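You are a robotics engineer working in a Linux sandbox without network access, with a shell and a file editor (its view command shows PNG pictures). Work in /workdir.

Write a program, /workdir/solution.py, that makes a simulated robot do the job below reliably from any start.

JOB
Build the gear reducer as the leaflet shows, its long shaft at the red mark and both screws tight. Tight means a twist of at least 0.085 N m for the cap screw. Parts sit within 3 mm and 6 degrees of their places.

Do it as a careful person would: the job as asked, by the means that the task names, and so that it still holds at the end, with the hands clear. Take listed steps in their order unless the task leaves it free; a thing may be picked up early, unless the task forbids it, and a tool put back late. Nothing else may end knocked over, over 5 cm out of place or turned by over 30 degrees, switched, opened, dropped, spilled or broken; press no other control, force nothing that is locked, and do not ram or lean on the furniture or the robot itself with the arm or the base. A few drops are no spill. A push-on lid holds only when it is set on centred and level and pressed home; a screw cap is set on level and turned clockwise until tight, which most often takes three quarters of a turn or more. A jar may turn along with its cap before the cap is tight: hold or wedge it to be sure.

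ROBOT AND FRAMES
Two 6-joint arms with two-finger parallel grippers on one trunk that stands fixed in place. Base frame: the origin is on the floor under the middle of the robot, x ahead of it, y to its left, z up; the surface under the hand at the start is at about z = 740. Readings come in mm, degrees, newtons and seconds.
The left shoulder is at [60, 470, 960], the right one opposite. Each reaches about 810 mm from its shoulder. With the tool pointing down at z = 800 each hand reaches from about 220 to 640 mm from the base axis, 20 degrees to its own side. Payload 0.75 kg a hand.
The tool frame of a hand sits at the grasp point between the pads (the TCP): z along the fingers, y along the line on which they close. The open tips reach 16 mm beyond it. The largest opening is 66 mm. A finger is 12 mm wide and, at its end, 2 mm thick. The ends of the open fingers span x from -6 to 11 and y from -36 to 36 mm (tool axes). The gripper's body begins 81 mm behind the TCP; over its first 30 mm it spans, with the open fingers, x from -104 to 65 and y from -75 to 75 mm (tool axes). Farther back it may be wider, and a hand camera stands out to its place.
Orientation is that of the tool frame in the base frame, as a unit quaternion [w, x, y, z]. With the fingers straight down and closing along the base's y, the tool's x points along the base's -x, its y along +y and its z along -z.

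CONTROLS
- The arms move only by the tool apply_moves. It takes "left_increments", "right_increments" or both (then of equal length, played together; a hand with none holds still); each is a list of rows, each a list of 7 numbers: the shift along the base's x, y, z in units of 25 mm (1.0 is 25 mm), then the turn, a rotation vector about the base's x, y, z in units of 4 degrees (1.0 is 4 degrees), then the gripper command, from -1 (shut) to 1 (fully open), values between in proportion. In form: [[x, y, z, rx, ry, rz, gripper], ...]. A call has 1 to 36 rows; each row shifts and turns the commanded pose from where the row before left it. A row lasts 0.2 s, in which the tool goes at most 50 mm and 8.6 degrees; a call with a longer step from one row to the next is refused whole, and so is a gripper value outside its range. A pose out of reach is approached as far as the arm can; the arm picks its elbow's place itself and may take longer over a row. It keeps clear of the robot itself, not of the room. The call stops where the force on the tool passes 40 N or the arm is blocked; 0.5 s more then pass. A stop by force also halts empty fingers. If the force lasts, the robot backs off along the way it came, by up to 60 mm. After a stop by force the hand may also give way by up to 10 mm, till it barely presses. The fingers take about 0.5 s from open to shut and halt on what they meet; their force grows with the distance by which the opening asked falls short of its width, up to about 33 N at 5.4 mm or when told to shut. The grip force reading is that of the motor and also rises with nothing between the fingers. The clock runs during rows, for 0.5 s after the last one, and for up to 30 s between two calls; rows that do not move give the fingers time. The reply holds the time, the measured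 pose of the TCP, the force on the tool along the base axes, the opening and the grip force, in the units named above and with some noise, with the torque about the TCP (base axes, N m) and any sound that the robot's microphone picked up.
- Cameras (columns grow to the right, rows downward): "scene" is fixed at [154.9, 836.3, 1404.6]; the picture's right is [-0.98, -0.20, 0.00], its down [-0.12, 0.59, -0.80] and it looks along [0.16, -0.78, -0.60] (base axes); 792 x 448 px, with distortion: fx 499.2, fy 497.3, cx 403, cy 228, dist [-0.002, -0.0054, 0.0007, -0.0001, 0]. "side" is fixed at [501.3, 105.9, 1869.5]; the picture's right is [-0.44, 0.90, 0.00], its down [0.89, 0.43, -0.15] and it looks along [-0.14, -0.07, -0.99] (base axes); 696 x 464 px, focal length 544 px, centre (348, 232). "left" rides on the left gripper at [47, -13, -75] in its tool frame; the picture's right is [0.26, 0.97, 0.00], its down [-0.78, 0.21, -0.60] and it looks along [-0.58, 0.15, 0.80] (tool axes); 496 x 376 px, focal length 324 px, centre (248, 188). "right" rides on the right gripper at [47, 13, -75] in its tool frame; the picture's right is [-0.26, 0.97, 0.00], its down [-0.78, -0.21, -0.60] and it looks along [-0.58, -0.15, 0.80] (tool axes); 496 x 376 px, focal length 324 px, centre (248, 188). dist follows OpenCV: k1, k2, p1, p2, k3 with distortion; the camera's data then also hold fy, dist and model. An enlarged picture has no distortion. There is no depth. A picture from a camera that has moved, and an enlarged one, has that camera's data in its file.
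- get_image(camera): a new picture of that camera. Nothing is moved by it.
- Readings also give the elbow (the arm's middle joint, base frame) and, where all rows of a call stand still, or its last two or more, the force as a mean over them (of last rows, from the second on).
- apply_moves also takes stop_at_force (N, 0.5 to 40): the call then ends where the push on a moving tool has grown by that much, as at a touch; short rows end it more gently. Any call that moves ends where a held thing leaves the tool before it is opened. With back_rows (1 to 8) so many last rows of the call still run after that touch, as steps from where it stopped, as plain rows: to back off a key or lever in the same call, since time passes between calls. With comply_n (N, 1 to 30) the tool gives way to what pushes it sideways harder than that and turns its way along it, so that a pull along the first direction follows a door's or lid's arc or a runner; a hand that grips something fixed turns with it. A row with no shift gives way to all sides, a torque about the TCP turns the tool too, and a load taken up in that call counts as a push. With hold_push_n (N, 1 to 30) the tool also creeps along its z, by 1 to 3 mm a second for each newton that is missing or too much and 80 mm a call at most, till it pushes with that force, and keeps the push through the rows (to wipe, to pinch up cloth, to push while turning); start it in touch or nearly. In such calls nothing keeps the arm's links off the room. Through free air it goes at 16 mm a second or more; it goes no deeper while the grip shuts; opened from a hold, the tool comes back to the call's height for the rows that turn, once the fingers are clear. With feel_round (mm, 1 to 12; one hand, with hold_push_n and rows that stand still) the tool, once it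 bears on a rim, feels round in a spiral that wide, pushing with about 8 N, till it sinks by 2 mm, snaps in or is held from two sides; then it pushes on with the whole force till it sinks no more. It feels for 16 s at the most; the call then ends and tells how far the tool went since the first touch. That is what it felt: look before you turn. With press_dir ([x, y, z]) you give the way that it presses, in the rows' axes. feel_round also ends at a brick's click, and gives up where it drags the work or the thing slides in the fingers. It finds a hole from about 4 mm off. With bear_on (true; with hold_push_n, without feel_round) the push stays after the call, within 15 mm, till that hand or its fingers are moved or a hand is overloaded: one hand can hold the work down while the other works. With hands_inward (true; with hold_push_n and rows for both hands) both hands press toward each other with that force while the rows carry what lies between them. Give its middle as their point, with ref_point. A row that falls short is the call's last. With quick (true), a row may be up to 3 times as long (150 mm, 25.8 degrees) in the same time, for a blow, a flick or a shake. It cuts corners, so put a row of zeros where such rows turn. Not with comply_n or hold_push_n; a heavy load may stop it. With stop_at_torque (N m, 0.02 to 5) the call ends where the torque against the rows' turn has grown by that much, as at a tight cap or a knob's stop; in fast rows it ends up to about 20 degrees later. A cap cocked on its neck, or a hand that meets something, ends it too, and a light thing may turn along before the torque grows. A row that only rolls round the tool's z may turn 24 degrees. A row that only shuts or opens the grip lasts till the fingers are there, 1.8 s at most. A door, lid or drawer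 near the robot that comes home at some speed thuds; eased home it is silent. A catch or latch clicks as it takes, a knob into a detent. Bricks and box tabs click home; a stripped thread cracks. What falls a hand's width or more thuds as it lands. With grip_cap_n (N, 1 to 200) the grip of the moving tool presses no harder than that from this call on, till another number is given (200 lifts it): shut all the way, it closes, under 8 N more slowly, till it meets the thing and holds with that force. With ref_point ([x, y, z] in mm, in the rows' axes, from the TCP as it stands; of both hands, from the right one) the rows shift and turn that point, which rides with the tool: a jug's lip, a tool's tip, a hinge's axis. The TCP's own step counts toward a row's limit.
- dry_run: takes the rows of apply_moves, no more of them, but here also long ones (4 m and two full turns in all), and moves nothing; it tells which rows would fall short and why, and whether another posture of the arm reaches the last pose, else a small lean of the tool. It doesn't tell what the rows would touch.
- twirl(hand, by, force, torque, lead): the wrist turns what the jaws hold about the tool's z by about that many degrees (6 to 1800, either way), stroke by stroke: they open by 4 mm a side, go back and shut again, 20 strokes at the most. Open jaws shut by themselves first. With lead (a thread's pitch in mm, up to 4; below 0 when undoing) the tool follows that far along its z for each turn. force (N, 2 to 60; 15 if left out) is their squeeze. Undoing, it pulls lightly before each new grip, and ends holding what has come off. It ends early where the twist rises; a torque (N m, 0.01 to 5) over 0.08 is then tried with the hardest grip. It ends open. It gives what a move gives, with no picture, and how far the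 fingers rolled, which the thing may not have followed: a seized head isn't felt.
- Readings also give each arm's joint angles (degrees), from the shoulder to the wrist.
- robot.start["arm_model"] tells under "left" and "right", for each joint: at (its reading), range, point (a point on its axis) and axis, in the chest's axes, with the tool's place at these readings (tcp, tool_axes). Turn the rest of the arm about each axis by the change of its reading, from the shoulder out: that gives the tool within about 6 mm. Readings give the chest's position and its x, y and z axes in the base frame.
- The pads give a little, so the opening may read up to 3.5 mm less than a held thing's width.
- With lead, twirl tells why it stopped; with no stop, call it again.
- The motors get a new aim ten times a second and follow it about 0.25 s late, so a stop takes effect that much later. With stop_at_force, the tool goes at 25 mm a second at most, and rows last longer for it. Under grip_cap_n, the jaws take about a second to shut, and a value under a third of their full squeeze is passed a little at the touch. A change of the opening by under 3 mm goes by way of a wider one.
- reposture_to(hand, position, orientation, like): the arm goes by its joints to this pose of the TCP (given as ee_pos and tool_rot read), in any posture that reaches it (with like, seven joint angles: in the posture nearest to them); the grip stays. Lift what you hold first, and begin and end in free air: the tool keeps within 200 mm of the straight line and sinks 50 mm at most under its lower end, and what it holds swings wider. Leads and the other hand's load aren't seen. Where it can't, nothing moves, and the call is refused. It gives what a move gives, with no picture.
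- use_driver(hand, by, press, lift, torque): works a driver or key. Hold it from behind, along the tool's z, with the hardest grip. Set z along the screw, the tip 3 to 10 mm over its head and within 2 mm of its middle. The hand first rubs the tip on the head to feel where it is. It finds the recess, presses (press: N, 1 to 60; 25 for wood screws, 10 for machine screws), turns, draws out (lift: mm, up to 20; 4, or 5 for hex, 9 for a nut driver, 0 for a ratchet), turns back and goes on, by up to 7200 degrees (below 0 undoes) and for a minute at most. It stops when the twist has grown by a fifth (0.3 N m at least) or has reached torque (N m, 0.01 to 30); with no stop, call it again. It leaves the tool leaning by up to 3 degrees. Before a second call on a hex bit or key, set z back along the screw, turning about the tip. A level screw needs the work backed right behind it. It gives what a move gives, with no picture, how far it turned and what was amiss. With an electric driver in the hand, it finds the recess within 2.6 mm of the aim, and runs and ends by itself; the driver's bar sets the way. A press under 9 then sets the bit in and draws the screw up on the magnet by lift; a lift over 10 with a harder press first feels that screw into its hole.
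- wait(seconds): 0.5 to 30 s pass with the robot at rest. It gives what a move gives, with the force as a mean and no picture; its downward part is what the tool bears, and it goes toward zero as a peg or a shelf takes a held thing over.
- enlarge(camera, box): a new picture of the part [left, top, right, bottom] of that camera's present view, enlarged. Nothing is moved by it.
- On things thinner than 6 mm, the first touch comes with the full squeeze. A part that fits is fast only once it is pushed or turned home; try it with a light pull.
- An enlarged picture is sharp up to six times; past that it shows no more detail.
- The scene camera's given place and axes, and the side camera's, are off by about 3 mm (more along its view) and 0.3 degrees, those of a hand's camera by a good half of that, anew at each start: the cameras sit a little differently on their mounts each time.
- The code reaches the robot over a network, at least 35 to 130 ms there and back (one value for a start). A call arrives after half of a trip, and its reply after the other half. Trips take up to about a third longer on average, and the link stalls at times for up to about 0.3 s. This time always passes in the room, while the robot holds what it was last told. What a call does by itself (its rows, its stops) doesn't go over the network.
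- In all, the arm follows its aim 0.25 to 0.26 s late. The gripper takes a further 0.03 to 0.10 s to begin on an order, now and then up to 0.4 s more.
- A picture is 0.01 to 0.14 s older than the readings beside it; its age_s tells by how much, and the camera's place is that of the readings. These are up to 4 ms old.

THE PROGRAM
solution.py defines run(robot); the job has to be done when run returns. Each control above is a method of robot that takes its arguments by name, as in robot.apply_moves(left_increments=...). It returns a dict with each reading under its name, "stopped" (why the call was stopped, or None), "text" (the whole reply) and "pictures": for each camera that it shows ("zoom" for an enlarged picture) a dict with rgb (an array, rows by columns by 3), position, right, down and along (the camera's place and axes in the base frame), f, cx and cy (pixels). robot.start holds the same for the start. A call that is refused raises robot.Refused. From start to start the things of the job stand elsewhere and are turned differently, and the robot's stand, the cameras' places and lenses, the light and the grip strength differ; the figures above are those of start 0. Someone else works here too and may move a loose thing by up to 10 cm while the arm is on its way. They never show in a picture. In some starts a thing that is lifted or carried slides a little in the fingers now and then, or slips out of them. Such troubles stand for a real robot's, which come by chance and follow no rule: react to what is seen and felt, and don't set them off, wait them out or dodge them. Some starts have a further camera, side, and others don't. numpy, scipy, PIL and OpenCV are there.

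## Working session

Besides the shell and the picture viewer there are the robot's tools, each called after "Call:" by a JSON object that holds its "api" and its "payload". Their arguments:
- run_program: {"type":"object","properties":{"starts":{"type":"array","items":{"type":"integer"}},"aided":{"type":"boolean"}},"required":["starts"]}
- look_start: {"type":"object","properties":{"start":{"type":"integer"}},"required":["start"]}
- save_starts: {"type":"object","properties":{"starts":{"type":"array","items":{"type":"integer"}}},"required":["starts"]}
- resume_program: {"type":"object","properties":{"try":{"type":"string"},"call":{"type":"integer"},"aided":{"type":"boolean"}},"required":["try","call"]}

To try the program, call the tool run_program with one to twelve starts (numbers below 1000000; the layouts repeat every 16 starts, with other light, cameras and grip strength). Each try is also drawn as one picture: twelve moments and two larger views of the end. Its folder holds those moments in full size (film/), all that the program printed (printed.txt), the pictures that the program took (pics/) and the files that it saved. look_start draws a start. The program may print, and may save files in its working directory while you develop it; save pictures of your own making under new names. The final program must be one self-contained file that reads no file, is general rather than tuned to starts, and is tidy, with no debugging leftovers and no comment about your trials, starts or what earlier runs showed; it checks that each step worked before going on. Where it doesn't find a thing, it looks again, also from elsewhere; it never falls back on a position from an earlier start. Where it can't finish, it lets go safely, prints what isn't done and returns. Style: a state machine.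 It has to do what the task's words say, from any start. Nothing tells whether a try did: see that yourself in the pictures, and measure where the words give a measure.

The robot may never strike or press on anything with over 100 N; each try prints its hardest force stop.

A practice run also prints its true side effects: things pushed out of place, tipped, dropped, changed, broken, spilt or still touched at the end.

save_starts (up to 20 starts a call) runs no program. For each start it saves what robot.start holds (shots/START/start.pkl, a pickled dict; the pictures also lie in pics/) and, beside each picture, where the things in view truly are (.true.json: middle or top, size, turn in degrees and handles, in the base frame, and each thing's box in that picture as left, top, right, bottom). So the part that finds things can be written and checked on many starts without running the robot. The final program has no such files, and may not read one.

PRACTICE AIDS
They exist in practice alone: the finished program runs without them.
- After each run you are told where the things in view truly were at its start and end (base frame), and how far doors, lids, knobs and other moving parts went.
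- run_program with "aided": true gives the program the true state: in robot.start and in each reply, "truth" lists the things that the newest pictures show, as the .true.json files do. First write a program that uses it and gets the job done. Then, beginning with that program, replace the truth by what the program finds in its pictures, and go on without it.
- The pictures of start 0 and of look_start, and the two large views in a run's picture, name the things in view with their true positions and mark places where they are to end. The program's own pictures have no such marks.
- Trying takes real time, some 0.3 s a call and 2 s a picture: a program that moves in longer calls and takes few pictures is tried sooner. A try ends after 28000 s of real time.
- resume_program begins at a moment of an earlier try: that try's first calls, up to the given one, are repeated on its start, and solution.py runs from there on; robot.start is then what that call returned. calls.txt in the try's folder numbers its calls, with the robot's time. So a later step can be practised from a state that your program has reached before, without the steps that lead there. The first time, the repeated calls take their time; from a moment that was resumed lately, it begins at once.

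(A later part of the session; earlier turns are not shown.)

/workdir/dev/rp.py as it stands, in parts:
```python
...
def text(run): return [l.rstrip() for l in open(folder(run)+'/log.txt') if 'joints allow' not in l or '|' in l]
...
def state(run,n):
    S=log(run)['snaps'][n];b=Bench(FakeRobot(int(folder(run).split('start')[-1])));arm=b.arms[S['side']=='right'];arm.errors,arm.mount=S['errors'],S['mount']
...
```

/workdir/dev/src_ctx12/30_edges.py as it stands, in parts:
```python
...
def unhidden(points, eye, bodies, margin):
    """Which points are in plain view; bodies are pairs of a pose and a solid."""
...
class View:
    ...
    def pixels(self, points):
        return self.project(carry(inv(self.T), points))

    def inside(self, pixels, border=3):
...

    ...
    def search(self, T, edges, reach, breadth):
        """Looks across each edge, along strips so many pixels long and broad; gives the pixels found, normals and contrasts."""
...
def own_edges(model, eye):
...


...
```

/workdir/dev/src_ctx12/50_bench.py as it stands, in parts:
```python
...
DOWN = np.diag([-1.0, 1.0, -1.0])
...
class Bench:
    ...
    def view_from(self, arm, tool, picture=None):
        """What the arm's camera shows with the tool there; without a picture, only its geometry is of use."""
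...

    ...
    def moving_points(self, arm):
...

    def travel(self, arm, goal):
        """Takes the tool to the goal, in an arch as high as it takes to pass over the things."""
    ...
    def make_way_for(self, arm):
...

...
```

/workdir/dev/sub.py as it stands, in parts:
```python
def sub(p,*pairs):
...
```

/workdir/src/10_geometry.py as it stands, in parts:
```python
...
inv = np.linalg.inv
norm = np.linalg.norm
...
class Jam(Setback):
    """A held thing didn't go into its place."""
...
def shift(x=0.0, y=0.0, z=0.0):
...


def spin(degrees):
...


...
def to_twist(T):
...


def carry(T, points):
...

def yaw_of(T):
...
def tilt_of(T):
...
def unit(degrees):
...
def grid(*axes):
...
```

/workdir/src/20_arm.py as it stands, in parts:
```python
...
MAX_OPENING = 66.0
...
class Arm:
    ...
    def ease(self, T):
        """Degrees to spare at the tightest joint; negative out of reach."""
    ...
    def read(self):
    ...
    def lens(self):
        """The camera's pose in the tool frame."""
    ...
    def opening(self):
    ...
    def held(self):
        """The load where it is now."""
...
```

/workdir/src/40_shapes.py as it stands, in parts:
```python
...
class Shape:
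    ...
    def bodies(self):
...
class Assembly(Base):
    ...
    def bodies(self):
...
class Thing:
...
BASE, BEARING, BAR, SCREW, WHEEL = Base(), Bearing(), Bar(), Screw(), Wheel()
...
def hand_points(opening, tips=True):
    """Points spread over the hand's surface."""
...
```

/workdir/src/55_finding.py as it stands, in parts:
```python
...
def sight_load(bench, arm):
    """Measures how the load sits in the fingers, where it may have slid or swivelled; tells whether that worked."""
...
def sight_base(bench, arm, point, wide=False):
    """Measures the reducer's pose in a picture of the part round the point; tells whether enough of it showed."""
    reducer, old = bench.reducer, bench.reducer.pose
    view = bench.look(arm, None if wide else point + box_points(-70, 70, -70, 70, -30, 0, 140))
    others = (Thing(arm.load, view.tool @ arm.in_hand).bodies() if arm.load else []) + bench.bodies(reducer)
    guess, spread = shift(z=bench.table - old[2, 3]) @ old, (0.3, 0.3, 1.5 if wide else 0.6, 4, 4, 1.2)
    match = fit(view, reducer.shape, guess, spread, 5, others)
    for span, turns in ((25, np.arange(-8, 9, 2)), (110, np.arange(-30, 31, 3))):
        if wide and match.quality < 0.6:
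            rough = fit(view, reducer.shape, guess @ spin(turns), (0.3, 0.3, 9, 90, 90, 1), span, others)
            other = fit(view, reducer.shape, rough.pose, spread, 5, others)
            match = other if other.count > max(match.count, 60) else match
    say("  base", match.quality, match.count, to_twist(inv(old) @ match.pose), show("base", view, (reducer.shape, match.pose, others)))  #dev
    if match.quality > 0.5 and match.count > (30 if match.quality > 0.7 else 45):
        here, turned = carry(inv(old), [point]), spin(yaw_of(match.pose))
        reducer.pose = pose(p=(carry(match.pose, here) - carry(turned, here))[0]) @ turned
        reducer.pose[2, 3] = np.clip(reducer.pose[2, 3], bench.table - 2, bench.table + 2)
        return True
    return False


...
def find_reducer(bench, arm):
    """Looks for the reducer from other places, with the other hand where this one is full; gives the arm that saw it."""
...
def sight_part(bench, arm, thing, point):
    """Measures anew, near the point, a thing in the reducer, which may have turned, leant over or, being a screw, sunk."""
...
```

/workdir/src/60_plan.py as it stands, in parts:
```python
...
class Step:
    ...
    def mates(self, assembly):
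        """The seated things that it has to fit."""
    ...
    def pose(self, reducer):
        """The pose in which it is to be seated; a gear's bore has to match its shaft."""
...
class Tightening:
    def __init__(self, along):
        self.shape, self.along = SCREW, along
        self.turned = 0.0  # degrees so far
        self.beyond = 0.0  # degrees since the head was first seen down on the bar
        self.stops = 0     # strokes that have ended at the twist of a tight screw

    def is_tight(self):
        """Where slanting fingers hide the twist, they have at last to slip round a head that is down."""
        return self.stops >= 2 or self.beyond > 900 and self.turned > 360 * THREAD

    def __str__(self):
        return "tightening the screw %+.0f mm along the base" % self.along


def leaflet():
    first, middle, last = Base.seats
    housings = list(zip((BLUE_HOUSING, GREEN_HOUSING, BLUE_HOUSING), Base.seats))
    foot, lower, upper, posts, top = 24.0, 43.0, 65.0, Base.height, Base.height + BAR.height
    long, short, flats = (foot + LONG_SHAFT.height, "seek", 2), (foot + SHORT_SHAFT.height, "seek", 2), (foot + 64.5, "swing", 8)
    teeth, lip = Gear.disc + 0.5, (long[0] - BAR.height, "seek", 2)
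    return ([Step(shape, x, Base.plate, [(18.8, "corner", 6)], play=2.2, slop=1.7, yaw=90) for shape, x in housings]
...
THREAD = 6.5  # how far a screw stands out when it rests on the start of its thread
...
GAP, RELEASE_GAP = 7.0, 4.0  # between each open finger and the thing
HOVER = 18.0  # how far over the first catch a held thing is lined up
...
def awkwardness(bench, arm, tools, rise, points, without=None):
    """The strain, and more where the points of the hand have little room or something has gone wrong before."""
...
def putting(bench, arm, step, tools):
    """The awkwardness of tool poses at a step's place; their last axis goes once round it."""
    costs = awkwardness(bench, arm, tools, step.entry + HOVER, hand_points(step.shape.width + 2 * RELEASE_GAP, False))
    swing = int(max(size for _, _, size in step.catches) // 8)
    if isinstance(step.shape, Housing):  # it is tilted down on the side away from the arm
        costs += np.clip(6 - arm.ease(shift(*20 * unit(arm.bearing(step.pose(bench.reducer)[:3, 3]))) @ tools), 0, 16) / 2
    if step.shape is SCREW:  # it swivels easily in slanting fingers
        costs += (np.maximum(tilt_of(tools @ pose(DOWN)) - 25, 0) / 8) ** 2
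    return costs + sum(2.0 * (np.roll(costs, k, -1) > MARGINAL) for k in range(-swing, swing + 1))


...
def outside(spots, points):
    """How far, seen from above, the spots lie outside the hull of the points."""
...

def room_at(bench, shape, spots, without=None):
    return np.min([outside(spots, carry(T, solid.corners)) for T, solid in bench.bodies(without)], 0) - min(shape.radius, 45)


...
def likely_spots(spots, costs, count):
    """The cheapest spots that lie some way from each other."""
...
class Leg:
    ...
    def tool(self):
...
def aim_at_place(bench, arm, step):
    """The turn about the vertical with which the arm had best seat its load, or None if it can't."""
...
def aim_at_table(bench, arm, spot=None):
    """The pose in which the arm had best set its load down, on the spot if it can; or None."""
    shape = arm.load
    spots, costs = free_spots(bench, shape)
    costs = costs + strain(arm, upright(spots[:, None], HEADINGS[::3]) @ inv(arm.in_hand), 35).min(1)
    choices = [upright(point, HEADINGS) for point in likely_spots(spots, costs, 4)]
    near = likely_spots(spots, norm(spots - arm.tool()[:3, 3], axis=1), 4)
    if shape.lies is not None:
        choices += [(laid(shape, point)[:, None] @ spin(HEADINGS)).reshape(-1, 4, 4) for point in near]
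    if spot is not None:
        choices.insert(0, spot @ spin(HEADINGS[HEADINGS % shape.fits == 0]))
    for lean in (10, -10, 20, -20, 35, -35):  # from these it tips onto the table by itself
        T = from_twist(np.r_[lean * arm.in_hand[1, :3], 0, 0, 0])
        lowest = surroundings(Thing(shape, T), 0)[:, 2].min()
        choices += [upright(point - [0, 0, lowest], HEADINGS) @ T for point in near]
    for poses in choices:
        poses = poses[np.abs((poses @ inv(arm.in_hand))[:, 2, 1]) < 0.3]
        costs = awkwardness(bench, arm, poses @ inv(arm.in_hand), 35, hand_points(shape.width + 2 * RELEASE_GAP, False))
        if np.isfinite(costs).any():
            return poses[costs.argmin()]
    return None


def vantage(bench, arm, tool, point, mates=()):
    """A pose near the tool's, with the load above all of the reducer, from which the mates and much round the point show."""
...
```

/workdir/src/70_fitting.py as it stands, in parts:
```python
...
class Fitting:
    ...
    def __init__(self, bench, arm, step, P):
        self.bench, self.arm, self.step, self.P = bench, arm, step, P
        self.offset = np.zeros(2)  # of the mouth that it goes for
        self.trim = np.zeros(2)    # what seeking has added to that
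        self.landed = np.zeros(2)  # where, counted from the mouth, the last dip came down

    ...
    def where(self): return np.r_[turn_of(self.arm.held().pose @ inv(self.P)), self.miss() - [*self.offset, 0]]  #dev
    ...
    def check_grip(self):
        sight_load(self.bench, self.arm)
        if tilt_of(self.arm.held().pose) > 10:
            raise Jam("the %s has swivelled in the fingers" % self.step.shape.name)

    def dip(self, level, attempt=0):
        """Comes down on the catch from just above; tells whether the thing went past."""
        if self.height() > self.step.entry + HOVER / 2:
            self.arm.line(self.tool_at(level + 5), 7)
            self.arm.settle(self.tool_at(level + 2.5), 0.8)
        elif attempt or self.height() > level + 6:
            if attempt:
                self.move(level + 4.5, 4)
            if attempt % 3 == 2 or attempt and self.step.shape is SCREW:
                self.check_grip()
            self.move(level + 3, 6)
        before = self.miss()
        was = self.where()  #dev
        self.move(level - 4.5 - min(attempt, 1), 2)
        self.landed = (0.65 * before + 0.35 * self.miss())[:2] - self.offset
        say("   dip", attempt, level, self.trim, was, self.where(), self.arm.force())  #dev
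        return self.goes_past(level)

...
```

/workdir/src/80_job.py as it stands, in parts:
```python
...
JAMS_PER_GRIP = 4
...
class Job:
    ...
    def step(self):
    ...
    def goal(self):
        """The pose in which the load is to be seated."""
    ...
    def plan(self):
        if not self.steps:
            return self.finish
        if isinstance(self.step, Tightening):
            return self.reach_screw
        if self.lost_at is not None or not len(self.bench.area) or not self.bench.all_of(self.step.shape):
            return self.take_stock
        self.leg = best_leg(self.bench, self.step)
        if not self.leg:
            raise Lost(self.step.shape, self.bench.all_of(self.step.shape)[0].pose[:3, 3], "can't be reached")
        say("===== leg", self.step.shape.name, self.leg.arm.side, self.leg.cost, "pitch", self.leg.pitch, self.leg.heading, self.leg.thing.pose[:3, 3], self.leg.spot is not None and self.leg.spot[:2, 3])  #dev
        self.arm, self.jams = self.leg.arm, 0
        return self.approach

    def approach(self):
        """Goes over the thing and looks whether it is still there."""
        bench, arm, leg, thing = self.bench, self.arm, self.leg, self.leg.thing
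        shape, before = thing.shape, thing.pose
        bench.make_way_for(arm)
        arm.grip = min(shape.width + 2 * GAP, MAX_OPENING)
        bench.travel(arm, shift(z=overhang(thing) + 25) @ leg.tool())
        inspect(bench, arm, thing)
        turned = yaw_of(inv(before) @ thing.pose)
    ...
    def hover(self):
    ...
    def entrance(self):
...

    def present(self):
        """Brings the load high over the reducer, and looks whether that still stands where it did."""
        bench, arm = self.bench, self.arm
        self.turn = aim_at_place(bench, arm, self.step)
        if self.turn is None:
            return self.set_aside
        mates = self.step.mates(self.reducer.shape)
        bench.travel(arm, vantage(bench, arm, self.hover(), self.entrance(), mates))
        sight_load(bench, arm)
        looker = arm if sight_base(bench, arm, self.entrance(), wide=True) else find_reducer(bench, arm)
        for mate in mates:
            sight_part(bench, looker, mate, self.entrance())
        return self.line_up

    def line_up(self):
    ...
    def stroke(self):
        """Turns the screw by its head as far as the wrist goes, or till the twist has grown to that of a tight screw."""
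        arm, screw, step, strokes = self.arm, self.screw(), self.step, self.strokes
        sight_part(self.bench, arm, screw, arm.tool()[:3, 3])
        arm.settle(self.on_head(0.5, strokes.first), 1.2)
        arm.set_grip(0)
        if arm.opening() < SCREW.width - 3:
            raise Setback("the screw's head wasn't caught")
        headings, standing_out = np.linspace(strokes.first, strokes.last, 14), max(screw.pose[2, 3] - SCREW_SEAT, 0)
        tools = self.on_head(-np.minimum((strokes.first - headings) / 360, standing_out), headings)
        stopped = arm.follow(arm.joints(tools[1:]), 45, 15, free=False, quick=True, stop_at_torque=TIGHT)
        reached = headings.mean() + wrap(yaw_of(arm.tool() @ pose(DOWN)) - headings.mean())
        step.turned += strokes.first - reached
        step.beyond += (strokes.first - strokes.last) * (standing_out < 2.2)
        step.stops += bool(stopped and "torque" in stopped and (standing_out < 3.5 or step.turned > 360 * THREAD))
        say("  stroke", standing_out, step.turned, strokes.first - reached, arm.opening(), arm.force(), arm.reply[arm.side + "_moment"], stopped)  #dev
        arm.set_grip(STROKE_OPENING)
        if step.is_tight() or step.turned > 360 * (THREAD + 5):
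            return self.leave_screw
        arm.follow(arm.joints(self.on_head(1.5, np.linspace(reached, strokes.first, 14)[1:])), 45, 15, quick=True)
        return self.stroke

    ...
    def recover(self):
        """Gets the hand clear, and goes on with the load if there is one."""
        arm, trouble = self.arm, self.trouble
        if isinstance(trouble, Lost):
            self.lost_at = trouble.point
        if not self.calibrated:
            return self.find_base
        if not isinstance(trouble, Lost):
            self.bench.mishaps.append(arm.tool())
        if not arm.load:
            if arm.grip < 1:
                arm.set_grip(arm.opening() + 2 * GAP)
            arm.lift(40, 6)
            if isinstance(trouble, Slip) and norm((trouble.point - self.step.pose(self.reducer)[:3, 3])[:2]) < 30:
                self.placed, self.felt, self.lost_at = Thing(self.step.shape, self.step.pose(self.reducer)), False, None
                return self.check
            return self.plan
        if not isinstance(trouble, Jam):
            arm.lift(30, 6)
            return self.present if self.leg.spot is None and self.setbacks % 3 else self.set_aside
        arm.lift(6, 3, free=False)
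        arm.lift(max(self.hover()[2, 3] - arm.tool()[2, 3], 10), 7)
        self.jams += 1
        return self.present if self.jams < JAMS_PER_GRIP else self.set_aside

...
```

```bash
cd /workdir; cat > /tmp/t.py <<'E'
exec(open('/workdir/dev/rp.py').read())
import re
for st in (192,193,195,196,197,199,203,206,207):
    run=f'025:{st}';L=text(run);i=max(k for k,l in enumerate(L) if l.startswith('===== leg bridge')) if st==196 else min(k for k,l in enumerate(L) if l.startswith('===== leg bridge'))
    ln=next(l for l in L[i:] if l.startswith('  held'));n=int(re.search(r'\[p(\d+)',ln)[1])
    b,arm,v,S=state(run,n);step=leaflet()[13];arm.grip=0
    turn=aim_at_place(b,arm,step);goal=step.pose(b.reducer)@spin(turn);tool=shift(z=step.entry+HOVER)@goal@inv(arm.in_hand);point=goal[:3,3]+[0,0,step.entry]
    reducer=b.reducer
    ahead = np.r_[unit(yaw_of(tool @ pose(DOWN))), 0]
    lowest = carry(tool, b.moving_points(arm))[:, 2].min()
    back, side, up = grid((0, 40, 80, 130, 190), (-100, -45, 0, 45, 100), max(b.table + 135 - lowest, 0) + np.array([0, 30,70]))
    tools = pose(p=np.outer(-back, ahead) + np.outer(side, np.cross([0, 0, 1], ahead)) + np.outer(up, [0, 0, 1])) @ tool
    points = carry(reducer.pose, own_edges(reducer.shape, carry(inv(reducer.pose), [(tools[0] @ arm.lens())[:3, 3]])[0])[:, :3])
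    weights = np.where(norm(points[:, :2] - point[:2], axis=1) < 80, 1.0, 0.4)
    out=[]
    for k,option in enumerate(tools):
        view=b.view_from(arm,option);load=Thing(arm.load,option@arm.in_hand).bodies()
        seen=view.inside(view.pixels(points))&unhidden(points,view.T[:3,3],view.screens+load,1)
        tops=[carry(reducer.pose@t.pose,[[0,0,t.shape.height]])[0] for t in step.mates(reducer.shape)]
        sh=[int((view.inside(view.pixels(s))&unhidden(s,view.T[:3,3],view.screens+load,7)).sum()) for s in [t-[[0,0,0],[0,0,15]] for t in tops]]
        out.append((int(weights[seen].sum()),int(seen.sum()),int(back[k]),int(side[k]),int(up[k]),int(arm.ease(option)),sh))
    ch=np.argmin(norm(tools[:,:3,3]-v.tool[:3,3],axis=1))
    print(st,'chosen',out[ch],len(points));print('    ',*sorted([o for o in out if o[5]>1],reverse=True)[:5])
E
python3 /tmp/t.py; sed -n '/^def refine/,/^def fit/p' src/30_edges.py
```

```text
192 chosen (69, 69, 40, -100, 30, 44, [2, 0, 0]) 317
     (103, 116, 190, -100, 0, 33, [0, 0, 0]) (94, 143, 80, -100, 30, 50, [0, 0, 0]) (94, 120, 190, -100, 30, 36, [0, 0, 0]) (83, 152, 130, -100, 0, 43, [0, 0, 0]) (78, 120, 80, -100, 0, 48, [0, 0, 0])
193 chosen (128, 144, 130, 45, 30, 12, [0, 0, 1]) 324
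     (153, 171, 190, 45, 70, 19, [0, 0, 0]) (128, 144, 130, 45, 30, 12, [0, 0, 1]) (122, 150, 190, 45, 30, 18, [0, 0, 0]) (94, 117, 130, 45, 70, 5, [0, 0, 0]) (90, 103, 130, 45, 0, 12, [0, 0, 0])
195 chosen (121, 125, 80, 100, 30, 38, [0, 0, 2]) 286
     (133, 143, 80, 100, 70, 44, [0, 0, 0]) (127, 145, 130, 100, 70, 42, [0, 0, 0]) (121, 125, 80, 100, 30, 38, [0, 0, 2]) (111, 122, 40, 100, 30, 35, [0, 1, 0]) (99, 132, 130, 100, 30, 35, [0, 0, 0])
196 chosen (64, 64, 40, -100, 30, 31, [0, 2, 0]) 343
     (104, 113, 190, 45, 70, 46, [0, 0, 0]) (103, 140, 190, 45, 30, 41, [0, 0, 0]) (95, 114, 190, 100, 30, 34, [0, 0, 0]) (87, 88, 190, 100, 70, 36, [0, 0, 0]) (78, 81, 130, 45, 0, 34, [0, 0, 0])
197 chosen (61, 62, 0, -100, 30, 31, [0, 2, 1]) 336
     (111, 143, 190, 45, 70, 42, [0, 0, 0]) (96, 111, 190, 100, 70, 32, [0, 0, 0]) (85, 129, 190, 100, 30, 31, [0, 0, 0]) (83, 97, 130, 45, 0, 31, [0, 0, 0]) (83, 86, 130, 45, 70, 34, [0, 0, 0])
199 chosen (73, 91, 40, 45, 0, 35, [2, 0, 0]) 308
     (131, 157, 190, 45, 0, 48, [0, 0, 0]) (113, 173, 130, 45, 0, 44, [0, 0, 0]) (109, 109, 40, 100, 70, 47, [2, 0, 0]) (99, 135, 80, 45, 0, 39, [0, 0, 0]) (94, 133, 80, 100, 30, 50, [0, 0, 0])
203 chosen (112, 162, 130, 45, 0, 40, [2, 0, 0]) 282
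     (134, 152, 190, 45, 0, 33, [0, 1, 0]) (112, 162, 130, 45, 0, 40, [2, 0, 0]) (107, 125, 190, 45, 30, 36, [0, 0, 0]) (100, 105, 40, 100, 70, 49, [0, 0, 2]) (97, 99, 0, 100, 70, 47, [0, 2, 0])
206 chosen (88, 89, 80, -100, 30, 39, [0, 0, 2]) 310
     (112, 126, 130, 45, 70, 16, [0, 0, 2]) (104, 119, 190, 45, 70, 27, [0, 0, 0]) (91, 105, 80, 45, 30, 7, [0, 0, 0]) (88, 89, 80, -100, 30, 39, [0, 0, 2]) (80, 82, 130, 45, 30, 20, [0, 0, 0])
207 chosen (155, 166, 80, 100, 30, 43, [0, 0, 2]) 289
     (155, 166, 80, 100, 30, 43, [0, 0, 2]) (116, 145, 130, 100, 30, 46, [0, 0, 1]) (110, 121, 40, 100, 0, 37, [0, 1, 0]) (107, 121, 40, 100, 30, 39, [0, 1, 0]) (105, 113, 80, 100, 0, 40, [0, 0, 2])
def refine(view, model, T, guess, spread, others, pivot):
    """Draws the model's edges onto those of the picture; spread says how far it may lie from the guess."""
    centre = shift(z=pivot)
    prior = np.diag(1 / np.where([1, 1, model.period, 1, 1, 1], spread, 0.01) ** 2)
    for stage, reach in enumerate((1.6, 1.6, 1.0, 0.6, 0.4, 0.4)):
        if stage in (0, 2):
            edges = visible_edges(view, model, T, others)
        if len(edges) < 10:
            return Match(T)
        scale = view.focal / carry(inv(view.T) @ T, edges[:, :3])[:, 2].mean()
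        reach = max(reach * model.grain * scale, 5 * reach)
        noise = np.hypot(0.45, 0.1 * scale)
        found, normal, strength = view.search(inv(view.T) @ T, edges, reach, max(2, 0.8 * scale))
        for _ in range(4):
            local = inv(view.T) @ T
            points = carry(local, edges[:, :3])
            miss = ((found - view.project(points)) * normal).sum(1)
            pull = np.c_[normal, -(normal * points[:, :2]).sum(1) / points[:, 2]] * view.focal / points[:, 2:] @ local[:3, :3]
            slopes = np.c_[np.radians(np.cross(edges[:, :3] - centre[:3, 3], pull)), pull]
            weight = np.clip(strength / 12, 0, 1) / (1 + (miss / max(noise, reach / 3)) ** 2) / noise ** 2
            information = (slopes.T * weight) @ slopes * min(1, 40 / len(edges))
            step = np.linalg.solve(information + prior, (slopes.T * weight) @ miss * min(1, 40 / len(edges))
                                   - prior @ to_twist(inv(guess @ centre) @ T @ centre))
            T = T @ centre @ from_twist(step) @ inv(centre)
    good = (np.abs(miss) < 2 * noise) & (strength > 5)
    return Match(T, good.mean(), good.sum(), good.sum() / len(own_edges(model, carry(inv(T), [view.T[:3, 3]])[0])), information)


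def fit(view, model, guesses, spread, span=0.0, others=(), pivot=0.0):
```

```bash
cd /workdir; cp -r src dev/src_ctx13; cat dev/sub.py; cat > /tmp/e.py <<'E'
exec(open('/workdir/dev/sub.py').read())
sub('src/60_plan.py',
('''        self.turned = 0.0  # degrees so far
        self.beyond = 0.0  # degrees since the head was first seen down on the bar
        self.stops = 0     # strokes that have ended at the twist of a tight screw

    def is_tight(self):
        """Where slanting fingers hide the twist, they have at last to slip round a head that is down."""
        return self.stops >= 2 or self.beyond > 900 and self.turned > 360 * THREAD
''','''        self.turned = 0.0   # degrees so far
        self.mark = np.inf  # how far the screw stood out when it was last seen to have sunk,
        self.since = 0.0    # and the degrees since then
        self.stops = 0      # strokes that the screw's twist has ended

    def record(self, standing_out, turn, resisted):
        """Enters a stroke; the pictures tell only within about 4 mm how far the screw stands out."""
        self.turned += turn
        if standing_out < self.mark - 0.8:
            self.mark, self.since = standing_out, 0.0
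        if standing_out < 4.8:
            self.since += turn
            self.stops += resisted and (standing_out < 2 or self.turned > 360 * (THREAD - 1.2))

    def is_tight(self):
        """Where slanting fingers hide the twist, they have at last to slip round a head that sinks no more."""
        return self.stops >= 2 or self.since > 720 and self.turned > 360 * (THREAD + 1)
'''),
("tilt_of(tools @ pose(DOWN)) - 25, 0) / 8) ** 2","tilt_of(tools @ pose(DOWN)) - 35, 0) / 6) ** 2"),
('''        costs = awkwardness(bench, arm, poses @ inv(arm.in_hand), 35, hand_points(shape.width + 2 * RELEASE_GAP, False))
        if np.isfinite(costs).any():
''','''        costs = awkwardness(bench, arm, poses @ inv(arm.in_hand), 35, hand_points(shape.width + 2 * RELEASE_GAP, False))
        if shape is BAR:
            ends = carry(poses, np.column_stack(grid(np.linspace(-1, 1, 14) * shape.radius, [0], [0])))
            costs += np.maximum(0, 4 - room_at(bench, BEARING, ends).min(1) / 5) ** 2 + 10 * (outside(ends, bench.area).max(1) > 60)
        if np.isfinite(costs).any():
'''))
sub('src/80_job.py',
('''        step.turned += strokes.first - reached
        step.beyond += (strokes.first - strokes.last) * (standing_out < 2.2)
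        step.stops += bool(stopped and "torque" in stopped and (standing_out < 3.5 or step.turned > 360 * THREAD))
''','''        step.record(standing_out, strokes.first - reached, "torque" in (stopped or "") or arm.opening() < 2)
'''),
('''        self.arm, self.jams = self.leg.arm, 0
        return self.approach
''','''        self.arm, self.jams = self.leg.arm, 0
        return self.survey if self.step.shape is BAR else self.approach

    def survey(self):
        """Looks at the shafts before the bar is fetched, as that hides them."""
        self.arm.in_hand, self.arm.grip = inv(self.leg.tool()) @ self.leg.thing.pose, MAX_OPENING
        self.turn = aim_at_place(self.bench, self.arm, self.step)
        if self.turn is not None:
            self.view_place(self.step.mates(self.reducer.shape))
        return self.approach
'''),
('''    def present(self):
        """Brings the load high over the reducer, and looks whether that still stands where it did."""
        bench, arm = self.bench, self.arm
        self.turn = aim_at_place(bench, arm, self.step)
        if self.turn is None:
            return self.set_aside
        mates = self.step.mates(self.reducer.shape)
        bench.travel(arm, vantage(bench, arm, self.hover(), self.entrance(), mates))
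        sight_load(bench, arm)
        looker = arm if sight_base(bench, arm, self.entrance(), wide=True) else find_reducer(bench, arm)
        for mate in mates:
            sight_part(bench, looker, mate, self.entrance())
        return self.line_up
''','''    def view_place(self, mates):
        """Measures, from high over it, where the reducer and those things in it stand now."""
        bench, arm = self.bench, self.arm
        bench.make_way_for(arm)
        bench.travel(arm, vantage(bench, arm, self.hover(), self.entrance(), mates))
        if arm.load:
            sight_load(bench, arm)
        looker = arm if sight_base(bench, arm, self.entrance(), wide=True) else find_reducer(bench, arm)
        for mate in mates:
            sight_part(bench, looker, mate, self.entrance())

    def present(self):
        self.turn = aim_at_place(self.bench, self.arm, self.step)
        if self.turn is None:
            return self.set_aside
        self.view_place([] if self.step.shape is BAR else self.step.mates(self.reducer.shape))
        return self.line_up
'''),
("return self.present if self.jams < JAMS_PER_GRIP else self.set_aside","return self.present if self.jams < JAMS_PER_GRIP and arm.load is not BAR else self.set_aside"))
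sub('src/55_finding.py',
('''    if match.quality > 0.5 and match.count > (30 if match.quality > 0.7 else 45):
        here, turned = carry(inv(old), [point]), spin(yaw_of(match.pose))
        reducer.pose = pose(p=(carry(match.pose, here) - carry(turned, here))[0]) @ turned
        reducer.pose[2, 3] = np.clip(reducer.pose[2, 3], bench.table - 2, bench.table + 2)
        return True
    return False
''','''    if match.quality < 0.5 or match.count <= (30 if match.quality > 0.7 else 45):
        return False
    if arm.load is not BAR or match.count > 100 or norm(to_twist(inv(old) @ match.pose)) > 7:  # the bar hides too much
        here, turned = carry(inv(old), [point]), spin(yaw_of(match.pose))
        reducer.pose = pose(p=(carry(match.pose, here) - carry(turned, here))[0]) @ turned
        reducer.pose[2, 3] = np.clip(reducer.pose[2, 3], bench.table - 2, bench.table + 2)
    return True
'''))
sub('src/70_fitting.py',
('''        self.offset = np.zeros(2)  # of the mouth that it goes for
''','''        self.first_grip = arm.in_hand
        self.offset = np.zeros(2)  # of the mouth that it goes for
'''),
('''        if tilt_of(self.arm.held().pose) > 10:
            raise Jam("the %s has swivelled''','''        swivel = tilt_of(inv(self.first_grip) @ self.arm.in_hand)
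        if tilt_of(self.arm.held().pose) > 10 or self.step.shape is BAR and swivel > 18:
            raise Jam("the %s has swivelled'''),
("if attempt % 3 == 2 or attempt and self.step.shape is SCREW:","if attempt % 3 == 2 or attempt and self.step.shape in (SCREW, BAR):"))
E
python3 /tmp/e.py; awk '/===== leg bridge/{on=1} /===== leg screw/{on=0} on' runs/025_start193/log.txt | cut -c1-170 | grep -v TEXT | tail -32
```

```text
def sub(p,*pairs):
    s=open(p).read()
    for a,b in pairs:
        assert s.count(a)==1,(p,a,s.count(a));s=s.replace(a,b)
    open(p,'w').write(s)
def part(p,a,b):
    s=open(p).read();i=s.index(a);return s[i:s.index(b,i)]
   dip 0 30.0 [0. 0.] [0.8 0.9 -0.2 -1.3 -1.7 32.3] [-0.3 -0.6 0.1 1.1 -1.1 31.6] [10.6 -7. -2.6]
   dip 1 30.0 [0.3 2. ] [-0.2 -0.9 -0. 1.2 1.1 41.8] [-0.2 -0.4 -0.1 0.3 2.7 31. ] [-8.6 4.6 -1.7]
  held 0.89 117 [-0. 0.3 -0. -0.1 0. -0. ] 27.8 [p610]
   dip 2 30.0 [-1.6 1.2] [-0.1 -0.6 0.3 0.5 1.6 39.4] [-0.2 -0.6 -0. -0.3 1.4 32.4] [-5.6 2.7 -1.2]
   dip 3 30.0 [-2.5 0.4] [-0.3 -0.3 0.1 -0.6 0.9 41. ] [-0.1 -0.2 -0. -2.3 0.8 29.1] [-3.6 3.1 -1.8]
   dip 4 30.0 [1.3 -0.8] [-0.5 -0.9 -0. 3.7 -2. 44.7] [-0.2 0. -0.3 1. -1.3 25.5] [-6.3 2.8 -2.2]
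   dip 0 20.0 [1.3 -0.8] [-0.2 0. -0.3 1. -1.3 25.5] [-0.1 -0.3 -0.2 1.6 -0.7 20.5] [6.8 -4.1 -2.9]
   dip 1 20.0 [-0.9 0.7] [-0.2 -0.5 -0.1 -0.6 0.7 28.8] [-0.1 -0.3 -0.2 -0.5 0.4 21.9] [-5.3 2.7 -0.3]
  held 0.9 117 [0. 0. -0. 0. 0. 0.] 27.8 [p624]
   dip 2 20.0 [-1.6 -1.3] [-0.1 -0.4 0. -0.1 -0.2 24.4] [-0.2 -0.3 0.2 -0.1 -1. 21.9] [-2.1 1. -1.1]
   dip 3 20.0 [1. 1.9] [0.1 -0.1 0. 0.8 2.2 22.1] [-0.2 -0.4 -0.1 2. 1.5 20.1] [-8.1 5.3 -1.3]
   dip 4 20.0 [-2.5 -1.6] [-0.2 -0.5 0.1 -0.8 -0.8 28.7] [-0.2 -0.5 0.1 -1. -0.8 19.6] [3.9 -2. -0.3]
  held 0.89 116 [-0. -0. 0. -0. -0. -0.] 27.8 [p634]
   dip 5 20.0 [-2.8 1.7] [-0.3 -0.6 -0.1 -1.4 1.5 28.8] [-0.8 -0.4 0.1 -2. 1.3 19.5] [2.3 -0.6 0.6]
   dip 6 20.0 [2. -0.3] [-0. -0.3 -0.2 2.4 0.1 28.7] [-0.1 -0.5 -0. 3.1 0.1 22.6] [3.4 -1.6 -1. ]
   dip 7 20.0 [-1.3 -3.2] [-0.3 -0.5 0.1 0.8 -2.9 29.4] [-0.2 -0.2 -0. 0.1 -2.7 17.2] [5.5 -2.6 -1. ]
     more [-0. -0.2 0.1 0.2 -2.2 14. ] [2.5 -1.4 -3.5]
   dip 0 13.0 [-1.3 -3.2] [-0. -0.2 0.1 0.2 -2.2 14. ] [0.2 -0.2 -0.1 -0.7 -1.1 5.5] [0.8 -0.9 -2.7]
   down [-0.2 -0.6 0.2 0.8 -1.9 3.8] [5.1 -2.7 -0.2]
   down [-0.4 -0.5 -0. 1. -2.8 7.2] [-8.2 5.3 -2. ]
  held 0.83 101 [-0.1 1.8 -0.2 -0.1 0. -0.1] 27.8 [p647]
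   down [-0.5 -0.9 -0. 0.7 -2.1 7.5] [-8.9 5.2 -1.9]
  held 0.84 103 [-0.1 0. 0. -0.1 -0. -0.1] 27.8 [p649]
   down [-0.5 -0.9 -0. 0.8 -2.2 7.4] [-4.3 3.6 -0.8]
  held 0.83 101 [-0. -0. 0. 0. 0. 0.] 27.8 [p651]
  held 0.83 100 [-0. 0. 0. -0. -0. 0.] 27.8 [p652]
  inserted [-0.5 -1. -0. 0.8 -2.2 7.4]
-- release l bridge bar t 993.2 call 651
-- check l bridge bar t 999.1 call 654
  seated 0.0 0 | 0.98 96 [0.4 -0.1 -0. -3.6 -1.1 -0.2] | 0.98 96 [0.2 -0.1 -0. -3.6 -1.1 -0.3] [p656] [([566.0, 29.0, 837.0], -90.0, 0)]
  seated 0.77 55 | 0.91 193 [0.5 -0.4 0.4 -1.5 -1.2 -0.4] | 0.92 193 [0.4 -0.3 0.4 -1.7 -1.3 -0.6] [p658] [([566.0, 29.0, 837.0], -90.0, 0)]
-- plan l screw t 1001.8 call 657
```

```bash
cd /workdir; cat > /tmp/e.py <<'E'
exec(open('/workdir/dev/sub.py').read())
sub('src/60_plan.py',
('''            ends = carry(poses, np.column_stack(grid(np.linspace(-1, 1, 14) * shape.radius, [0], [0])))
            costs += np.maximum(0, 4 - room_at(bench, BEARING, ends).min(1) / 5) ** 2 + 10 * (outside(ends, bench.area).max(1) > 60)
''','''            along = carry(poses, np.outer(np.linspace(-shape.radius, shape.radius, 14), [1, 0, 0]))
            costs[(distance_to_things(bench, along).min(1) < 24) | (outside(along, bench.area).max(1) > 60)] = np.inf
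'''),
('''def room_at(bench, shape, spots, without=None):
    return np.min([outside(spots, carry(T, solid.corners)) for T, solid in bench.bodies(without)], 0) - min(shape.radius, 45)
''','''def distance_to_things(bench, spots, without=None):
    return np.min([outside(spots, carry(T, solid.corners)) for T, solid in bench.bodies(without)], 0)


def room_at(bench, shape, spots, without=None):
    return distance_to_things(bench, spots, without) - min(shape.radius, 45)
'''),
("for point in likely_spots(spots, costs, 4)]\n    near","for point in likely_spots(spots, costs, 12 if shape is BAR else 4)]\n    near"))
E
python3 /tmp/e.py; for f in runs/0*_start*/log.txt; do d=$(dirname $f); n=$(grep -c "^===== leg" $f); s=$(grep -B30 "slipped from" $f | grep -c "^DROP"); echo "$(basename $d) legs $n drops $(grep -c '^DROP' $f) $(grep '^!!!!.*slipped' $f | sed 's/.*the \(.*\) slipped.*/\1/' | tr '\n' ',')"; done | awk '{legs+=$3} NF>5{print} END{print legs}'
```

```text
019_start130 legs 8 drops 0 bearing,
019_start131 legs 11 drops 0 bearing,
022_start146 legs 16 drops 0 blue housing,
022_start151 legs 12 drops 0 short shaft,
022_start157 legs 10 drops 0 bridge bar,
023_start166 legs 15 drops 0 bearing,
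023_start170 legs 8 drops 4 blue housing,bearing,long shaft,small gear,
023_start171 legs 9 drops 3 bridge bar,screw,hand wheel,
023_start172 legs 18 drops 4 green housing,short shaft,large gear,stepped shaft,
023_start174 legs 9 drops 0 bearing,
024_start176 legs 17 drops 0 blue housing,
024_start179 legs 20 drops 0 blue housing,green housing,blue housing,
024_start180 legs 3 drops 0 blue housing,green housing,
024_start181 legs 6 drops 0 green housing,blue housing,
025_start196 legs 27 drops 0 bridge bar,
025_start206 legs 24 drops 0 large gear,
025_start208 legs 7 drops 4 blue housing,bearing,small gear,
025_start210 legs 12 drops 3 bridge bar,screw,hand wheel,
025_start217 legs 15 drops 4 green housing,short shaft,large gear,bearing,stepped shaft,
938
```

```bash
cd /workdir; grep -n "DROP\|!!!!\|=====\|identify\|stock" runs/025_start217/log.txt | cut -c1-170 | tail -62; echo; grep -n "DROP\|!!!!\|=====\|identify screw\|stock" runs/025_start210/log.txt | cut -c1-170 | tail -32
```

```text
706:  identify large gear 0.72 0.56 0.43 0.33 [388.5 -147.7 747.9] 5.0 2.69 [p1045]
707:  identify stepped shaft 0.43 0.42 0.21 0.21 [546.9 68.1 755.5] -141.06 104.4 [p1046]
708:  identify stepped shaft 0.43 0.43 0.27 0.27 [688.2 -92.8 729.5] 67.97 92.08 [p1047]
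709:  identify stepped shaft 0.42 0.36 0.24 0.22 [618.1 615.1 751.1] -138.3 92.82 [p1051]
710:  stock ['stepped shaft']
711:!!!! Setback('not found: stepped shaft')
714:-- take_stock l stepped shaft t 1405.7 call 1051
715:  identify large gear 0.98 0.65 1.0 0.66 [298.7 -335.7 738. ] -3.43 0.23 [p1056]
716:  identify small gear 0.47 0.47 0.25 0.25 [426.4 -248.9 734. ] -10.44 0.31 [p1057]
717:  identify stepped shaft 0.5 0.46 0.43 0.4 [425.3 -137. 733.6] -24.61 88.37 [p1058]
718:  identify stepped shaft 0.43 0.43 0.34 0.34 [435.1 -223.7 803.1] -87.23 116.93 [p1059]
719:  identify stepped shaft 0.6 0.38 0.28 0.23 [653. -222.8 746.2] -60.6 88.88 [p1060]
720:  identify large gear 0.52 0.52 0.28 0.28 [392.4 -147.8 743.6] 0.99 2.93 [p1063]
721:  identify large gear 0.97 0.96 0.93 0.86 [298.3 -336.3 738.5] 5.58 0.12 [p1064]
722:  identify stepped shaft 0.5 0.38 0.5 0.4 [450.6 -220.8 722.1] 174.31 103.67 [p1065]
723:  identify stepped shaft 0.47 0.46 0.32 0.17 [490.8 -176.2 720.9] -167.48 57.95 [p1066]
725:  identify stepped shaft 0.46 0.45 0.29 0.29 [456.8 200.5 808.1] -31.28 101.26 [p1073]
726:  identify stepped shaft 0.58 0.53 0.31 0.31 [522.7 220.2 763.1] -142.27 98.01 [p1074]
727:  identify stepped shaft 0.4 0.39 0.31 0.31 [540.9 89.4 764.5] -145.31 97.84 [p1075]
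728:  identify stepped shaft 0.45 0.43 0.15 0.15 [461.7 103.4 789.5] -19.73 113.35 [p1078]
729:  identify stepped shaft 0.45 0.46 0.22 0.22 [458.4 99.7 796.9] 81.25 127.79 [p1079]
730:  identify stepped shaft 0.43 0.36 0.14 0.13 [470.3 96.3 782.7] 95.7 100.23 [p1080]
731:  identify stepped shaft 0.44 0.42 0.4 0.37 [388.5 -202.5 782. ] -3.54 99.25 [p1086]
732:  identify stepped shaft 0.49 0.44 0.28 0.23 [448.3 -209. 742. ] 67.63 87.04 [p1087]
733:  identify stepped shaft 0.52 0.53 0.33 0.33 [668.9 -116.1 750.5] 102.51 91.13 [p1088]
734:  identify stepped shaft 0.55 0.55 0.3 0.3 [691.9 489.1 769.4] -59.41 88.92 [p1092]
735:  identify stepped shaft 0.45 0.41 0.32 0.33 [690.2 348.9 779.4] 116.02 97.18 [p1093]
736:  identify stepped shaft 0.43 0.43 0.27 0.27 [713.3 372.4 745.5] 104.76 80.98 [p1094]
738:  identify large gear 0.66 0.54 0.41 0.35 [388.2 -146.5 745. ] -4.79 3.78 [p1102]
739:  identify stepped shaft 0.45 0.45 0.31 0.31 [307.7 59.3 797.8] 117.08 98.02 [p1103]
740:  identify stepped shaft 0.42 0.41 0.21 0.21 [186.8 -276. 733.5] 91.29 99.02 [p1104]
741:  identify large gear 1.0 0.71 1.0 0.72 [298.9 -336. 738.3] -3.42 0.07 [p1108]
742:  identify stepped shaft 0.45 0.36 0.2 0.15 [417.3 -278.4 740.3] 174.73 97.88 [p1109]
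743:  identify large gear 0.54 0.54 0.28 0.28 [392. -147.9 742.7] 1.19 0.9 [p1112]
744:  identify large gear 0.99 0.99 0.93 0.93 [298.4 -336.3 738.3] -3.45 0.25 [p1113]
745:  identify stepped shaft 0.4 0.4 0.4 0.4 [449.2 -223.7 726.5] -175.46 105.3 [p1114]
746:  identify stepped shaft 0.4 0.41 0.19 0.19 [471.6 -166.9 755.5] -73.4 104.99 [p1115]
747:  identify stepped shaft 0.42 0.43 0.2 0.19 [488.5 -187.2 766.9] 134.89 101.54 [p1116]
748:  identify stepped shaft 0.43 0.43 0.22 0.22 [434.9 -112.8 735.8] 52.28 82.58 [p1117]
749:  identify stepped shaft 0.49 0.51 0.3 0.29 [448. -65.6 747.9] -17.99 72.36 [p1118]
750:  identify large gear 0.65 0.53 0.4 0.33 [389. -148.1 747.3] -4.22 3.62 [p1121]
751:  identify stepped shaft 0.56 0.39 0.48 0.37 [479.1 -86.6 798. ] -88.95 101.29 [p1122]
752:  identify stepped shaft 0.54 0.38 0.48 0.38 [531.3 -61.8 753.2] -91.63 102.44 [p1123]
753:  identify stepped shaft 0.4 0.41 0.2 0.2 [626.5 -262.6 768.6] -113.13 92.93 [p1128]
754:  identify stepped shaft 0.48 0.49 0.27 0.26 [691.4 -174.6 738.8] -72.59 102.32 [p1129]
755:  identify stepped shaft 0.43 0.39 0.29 0.27 [639.3 -198.2 758.5] -116.37 93.13 [p1130]
756:  identify stepped shaft 0.45 0.44 0.27 0.27 [683.3 -214.2 740.1] -56.62 98.52 [p1131]
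758:  identify stepped shaft 0.48 0.45 0.35 0.34 [525.9 200.8 763.8] -173.25 95.28 [p1136]
759:  identify stepped shaft 0.42 0.46 0.32 0.31 [465.6 179.1 755.2] -54.35 80.65 [p1137]
761:  identify stepped shaft 0.55 0.36 0.19 0.12 [473.9 155.9 766.7] 103.04 84.82 [p1141]
762:  identify stepped shaft 0.44 0.43 0.19 0.19 [477.5 86.9 779.3] 91.86 108.32 [p1142]
763:  identify stepped shaft 0.67 0.68 0.36 0.36 [518.2 158.4 751.3] -3.33 107.05 [p1143]
764:  identify stepped shaft 0.67 0.62 0.31 0.31 [681.6 347.1 789.2] 95.18 92.33 [p1146]
765:  identify stepped shaft 0.55 0.55 0.34 0.34 [696.7 493.3 761.5] -79.87 90.95 [p1147]
766:  identify stepped shaft 0.6 0.39 0.49 0.27 [646.9 401.3 865.8] 119.66 88.42 [p1150]
767:  identify stepped shaft 0.48 0.45 0.28 0.28 [355.1 -414.7 755. ] -42.67 87.44 [p1154]
768:  identify large gear 0.43 0.43 0.35 0.35 [392.4 -147.7 739.1] -3.77 6.22 [p1157]
769:  identify stepped shaft 0.42 0.43 0.3 0.27 [433.9 -227.5 773.9] 151.18 114.81 [p1158]
770:  identify stepped shaft 0.4 0.41 0.23 0.23 [431.2 -122.8 744.4] 95.6 80.68 [p1159]
771:  identify large gear 0.72 0.55 0.44 0.34 [388.3 -147.6 748.1] 5.03 2.25 [p1162]
772:  stock ['stepped shaft']
773:!!!! Setback('not found: stepped shaft')

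184:===== leg screw right 8.01 pitch 10.0 30.0 [509.9 -207.1 743.5] [275. -50.]
203:===== leg screw left 0.29 pitch 5.0 260.0 [275.9 -47.4 739.5] False
230:!!!! Lost("the screw can't be reached")
233:-- take_stock l screw t 427.0 call 290
234:  stock []
236:!!!! Lost("the screw can't be reached")
239:-- take_stock l screw t 431.0 call 291
240:  stock []
242:!!!! Lost("the screw can't be reached")
245:-- take_stock l screw t 435.1 call 292
246:  stock []
248:!!!! Lost("the screw can't be reached")
251:-- take_stock l screw t 438.7 call 293
252:  stock []
254:!!!! Lost("the screw can't be reached")
257:-- take_stock l screw t 442.8 call 294
258:  stock []
260:!!!! Lost("the screw can't be reached")
263:-- take_stock l screw t 446.7 call 295
264:  stock []
266:!!!! Lost("the screw can't be reached")
270:===== leg hand wheel right 5.16 pitch -15.0 30.0 [251.6 -358.5 739.5] [275. -75.]
276:DROP hand [271.7 -321.9 804.6]
277:!!!! Slip('the hand wheel slipped from the fingers')
280:-- take_stock r hand wheel t 477.8 call 312
282:  stock []
284:===== leg hand wheel right 3.91 pitch -10.0 40.0 [272.2 -320.9 739.5] [275. -50.]
288:!!!! Lost("the hand wheel isn't where it was")
291:-- take_stock r hand wheel t 490.6 call 320
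295:  stock []
297:===== leg hand wheel right 3.59 pitch -5.0 20.0 [339.7 -386.2 739.5] [275. -50.]
315:===== leg hand wheel left 0.51 pitch 10.0 250.0 [275.9 -49.1 739.5] False
```

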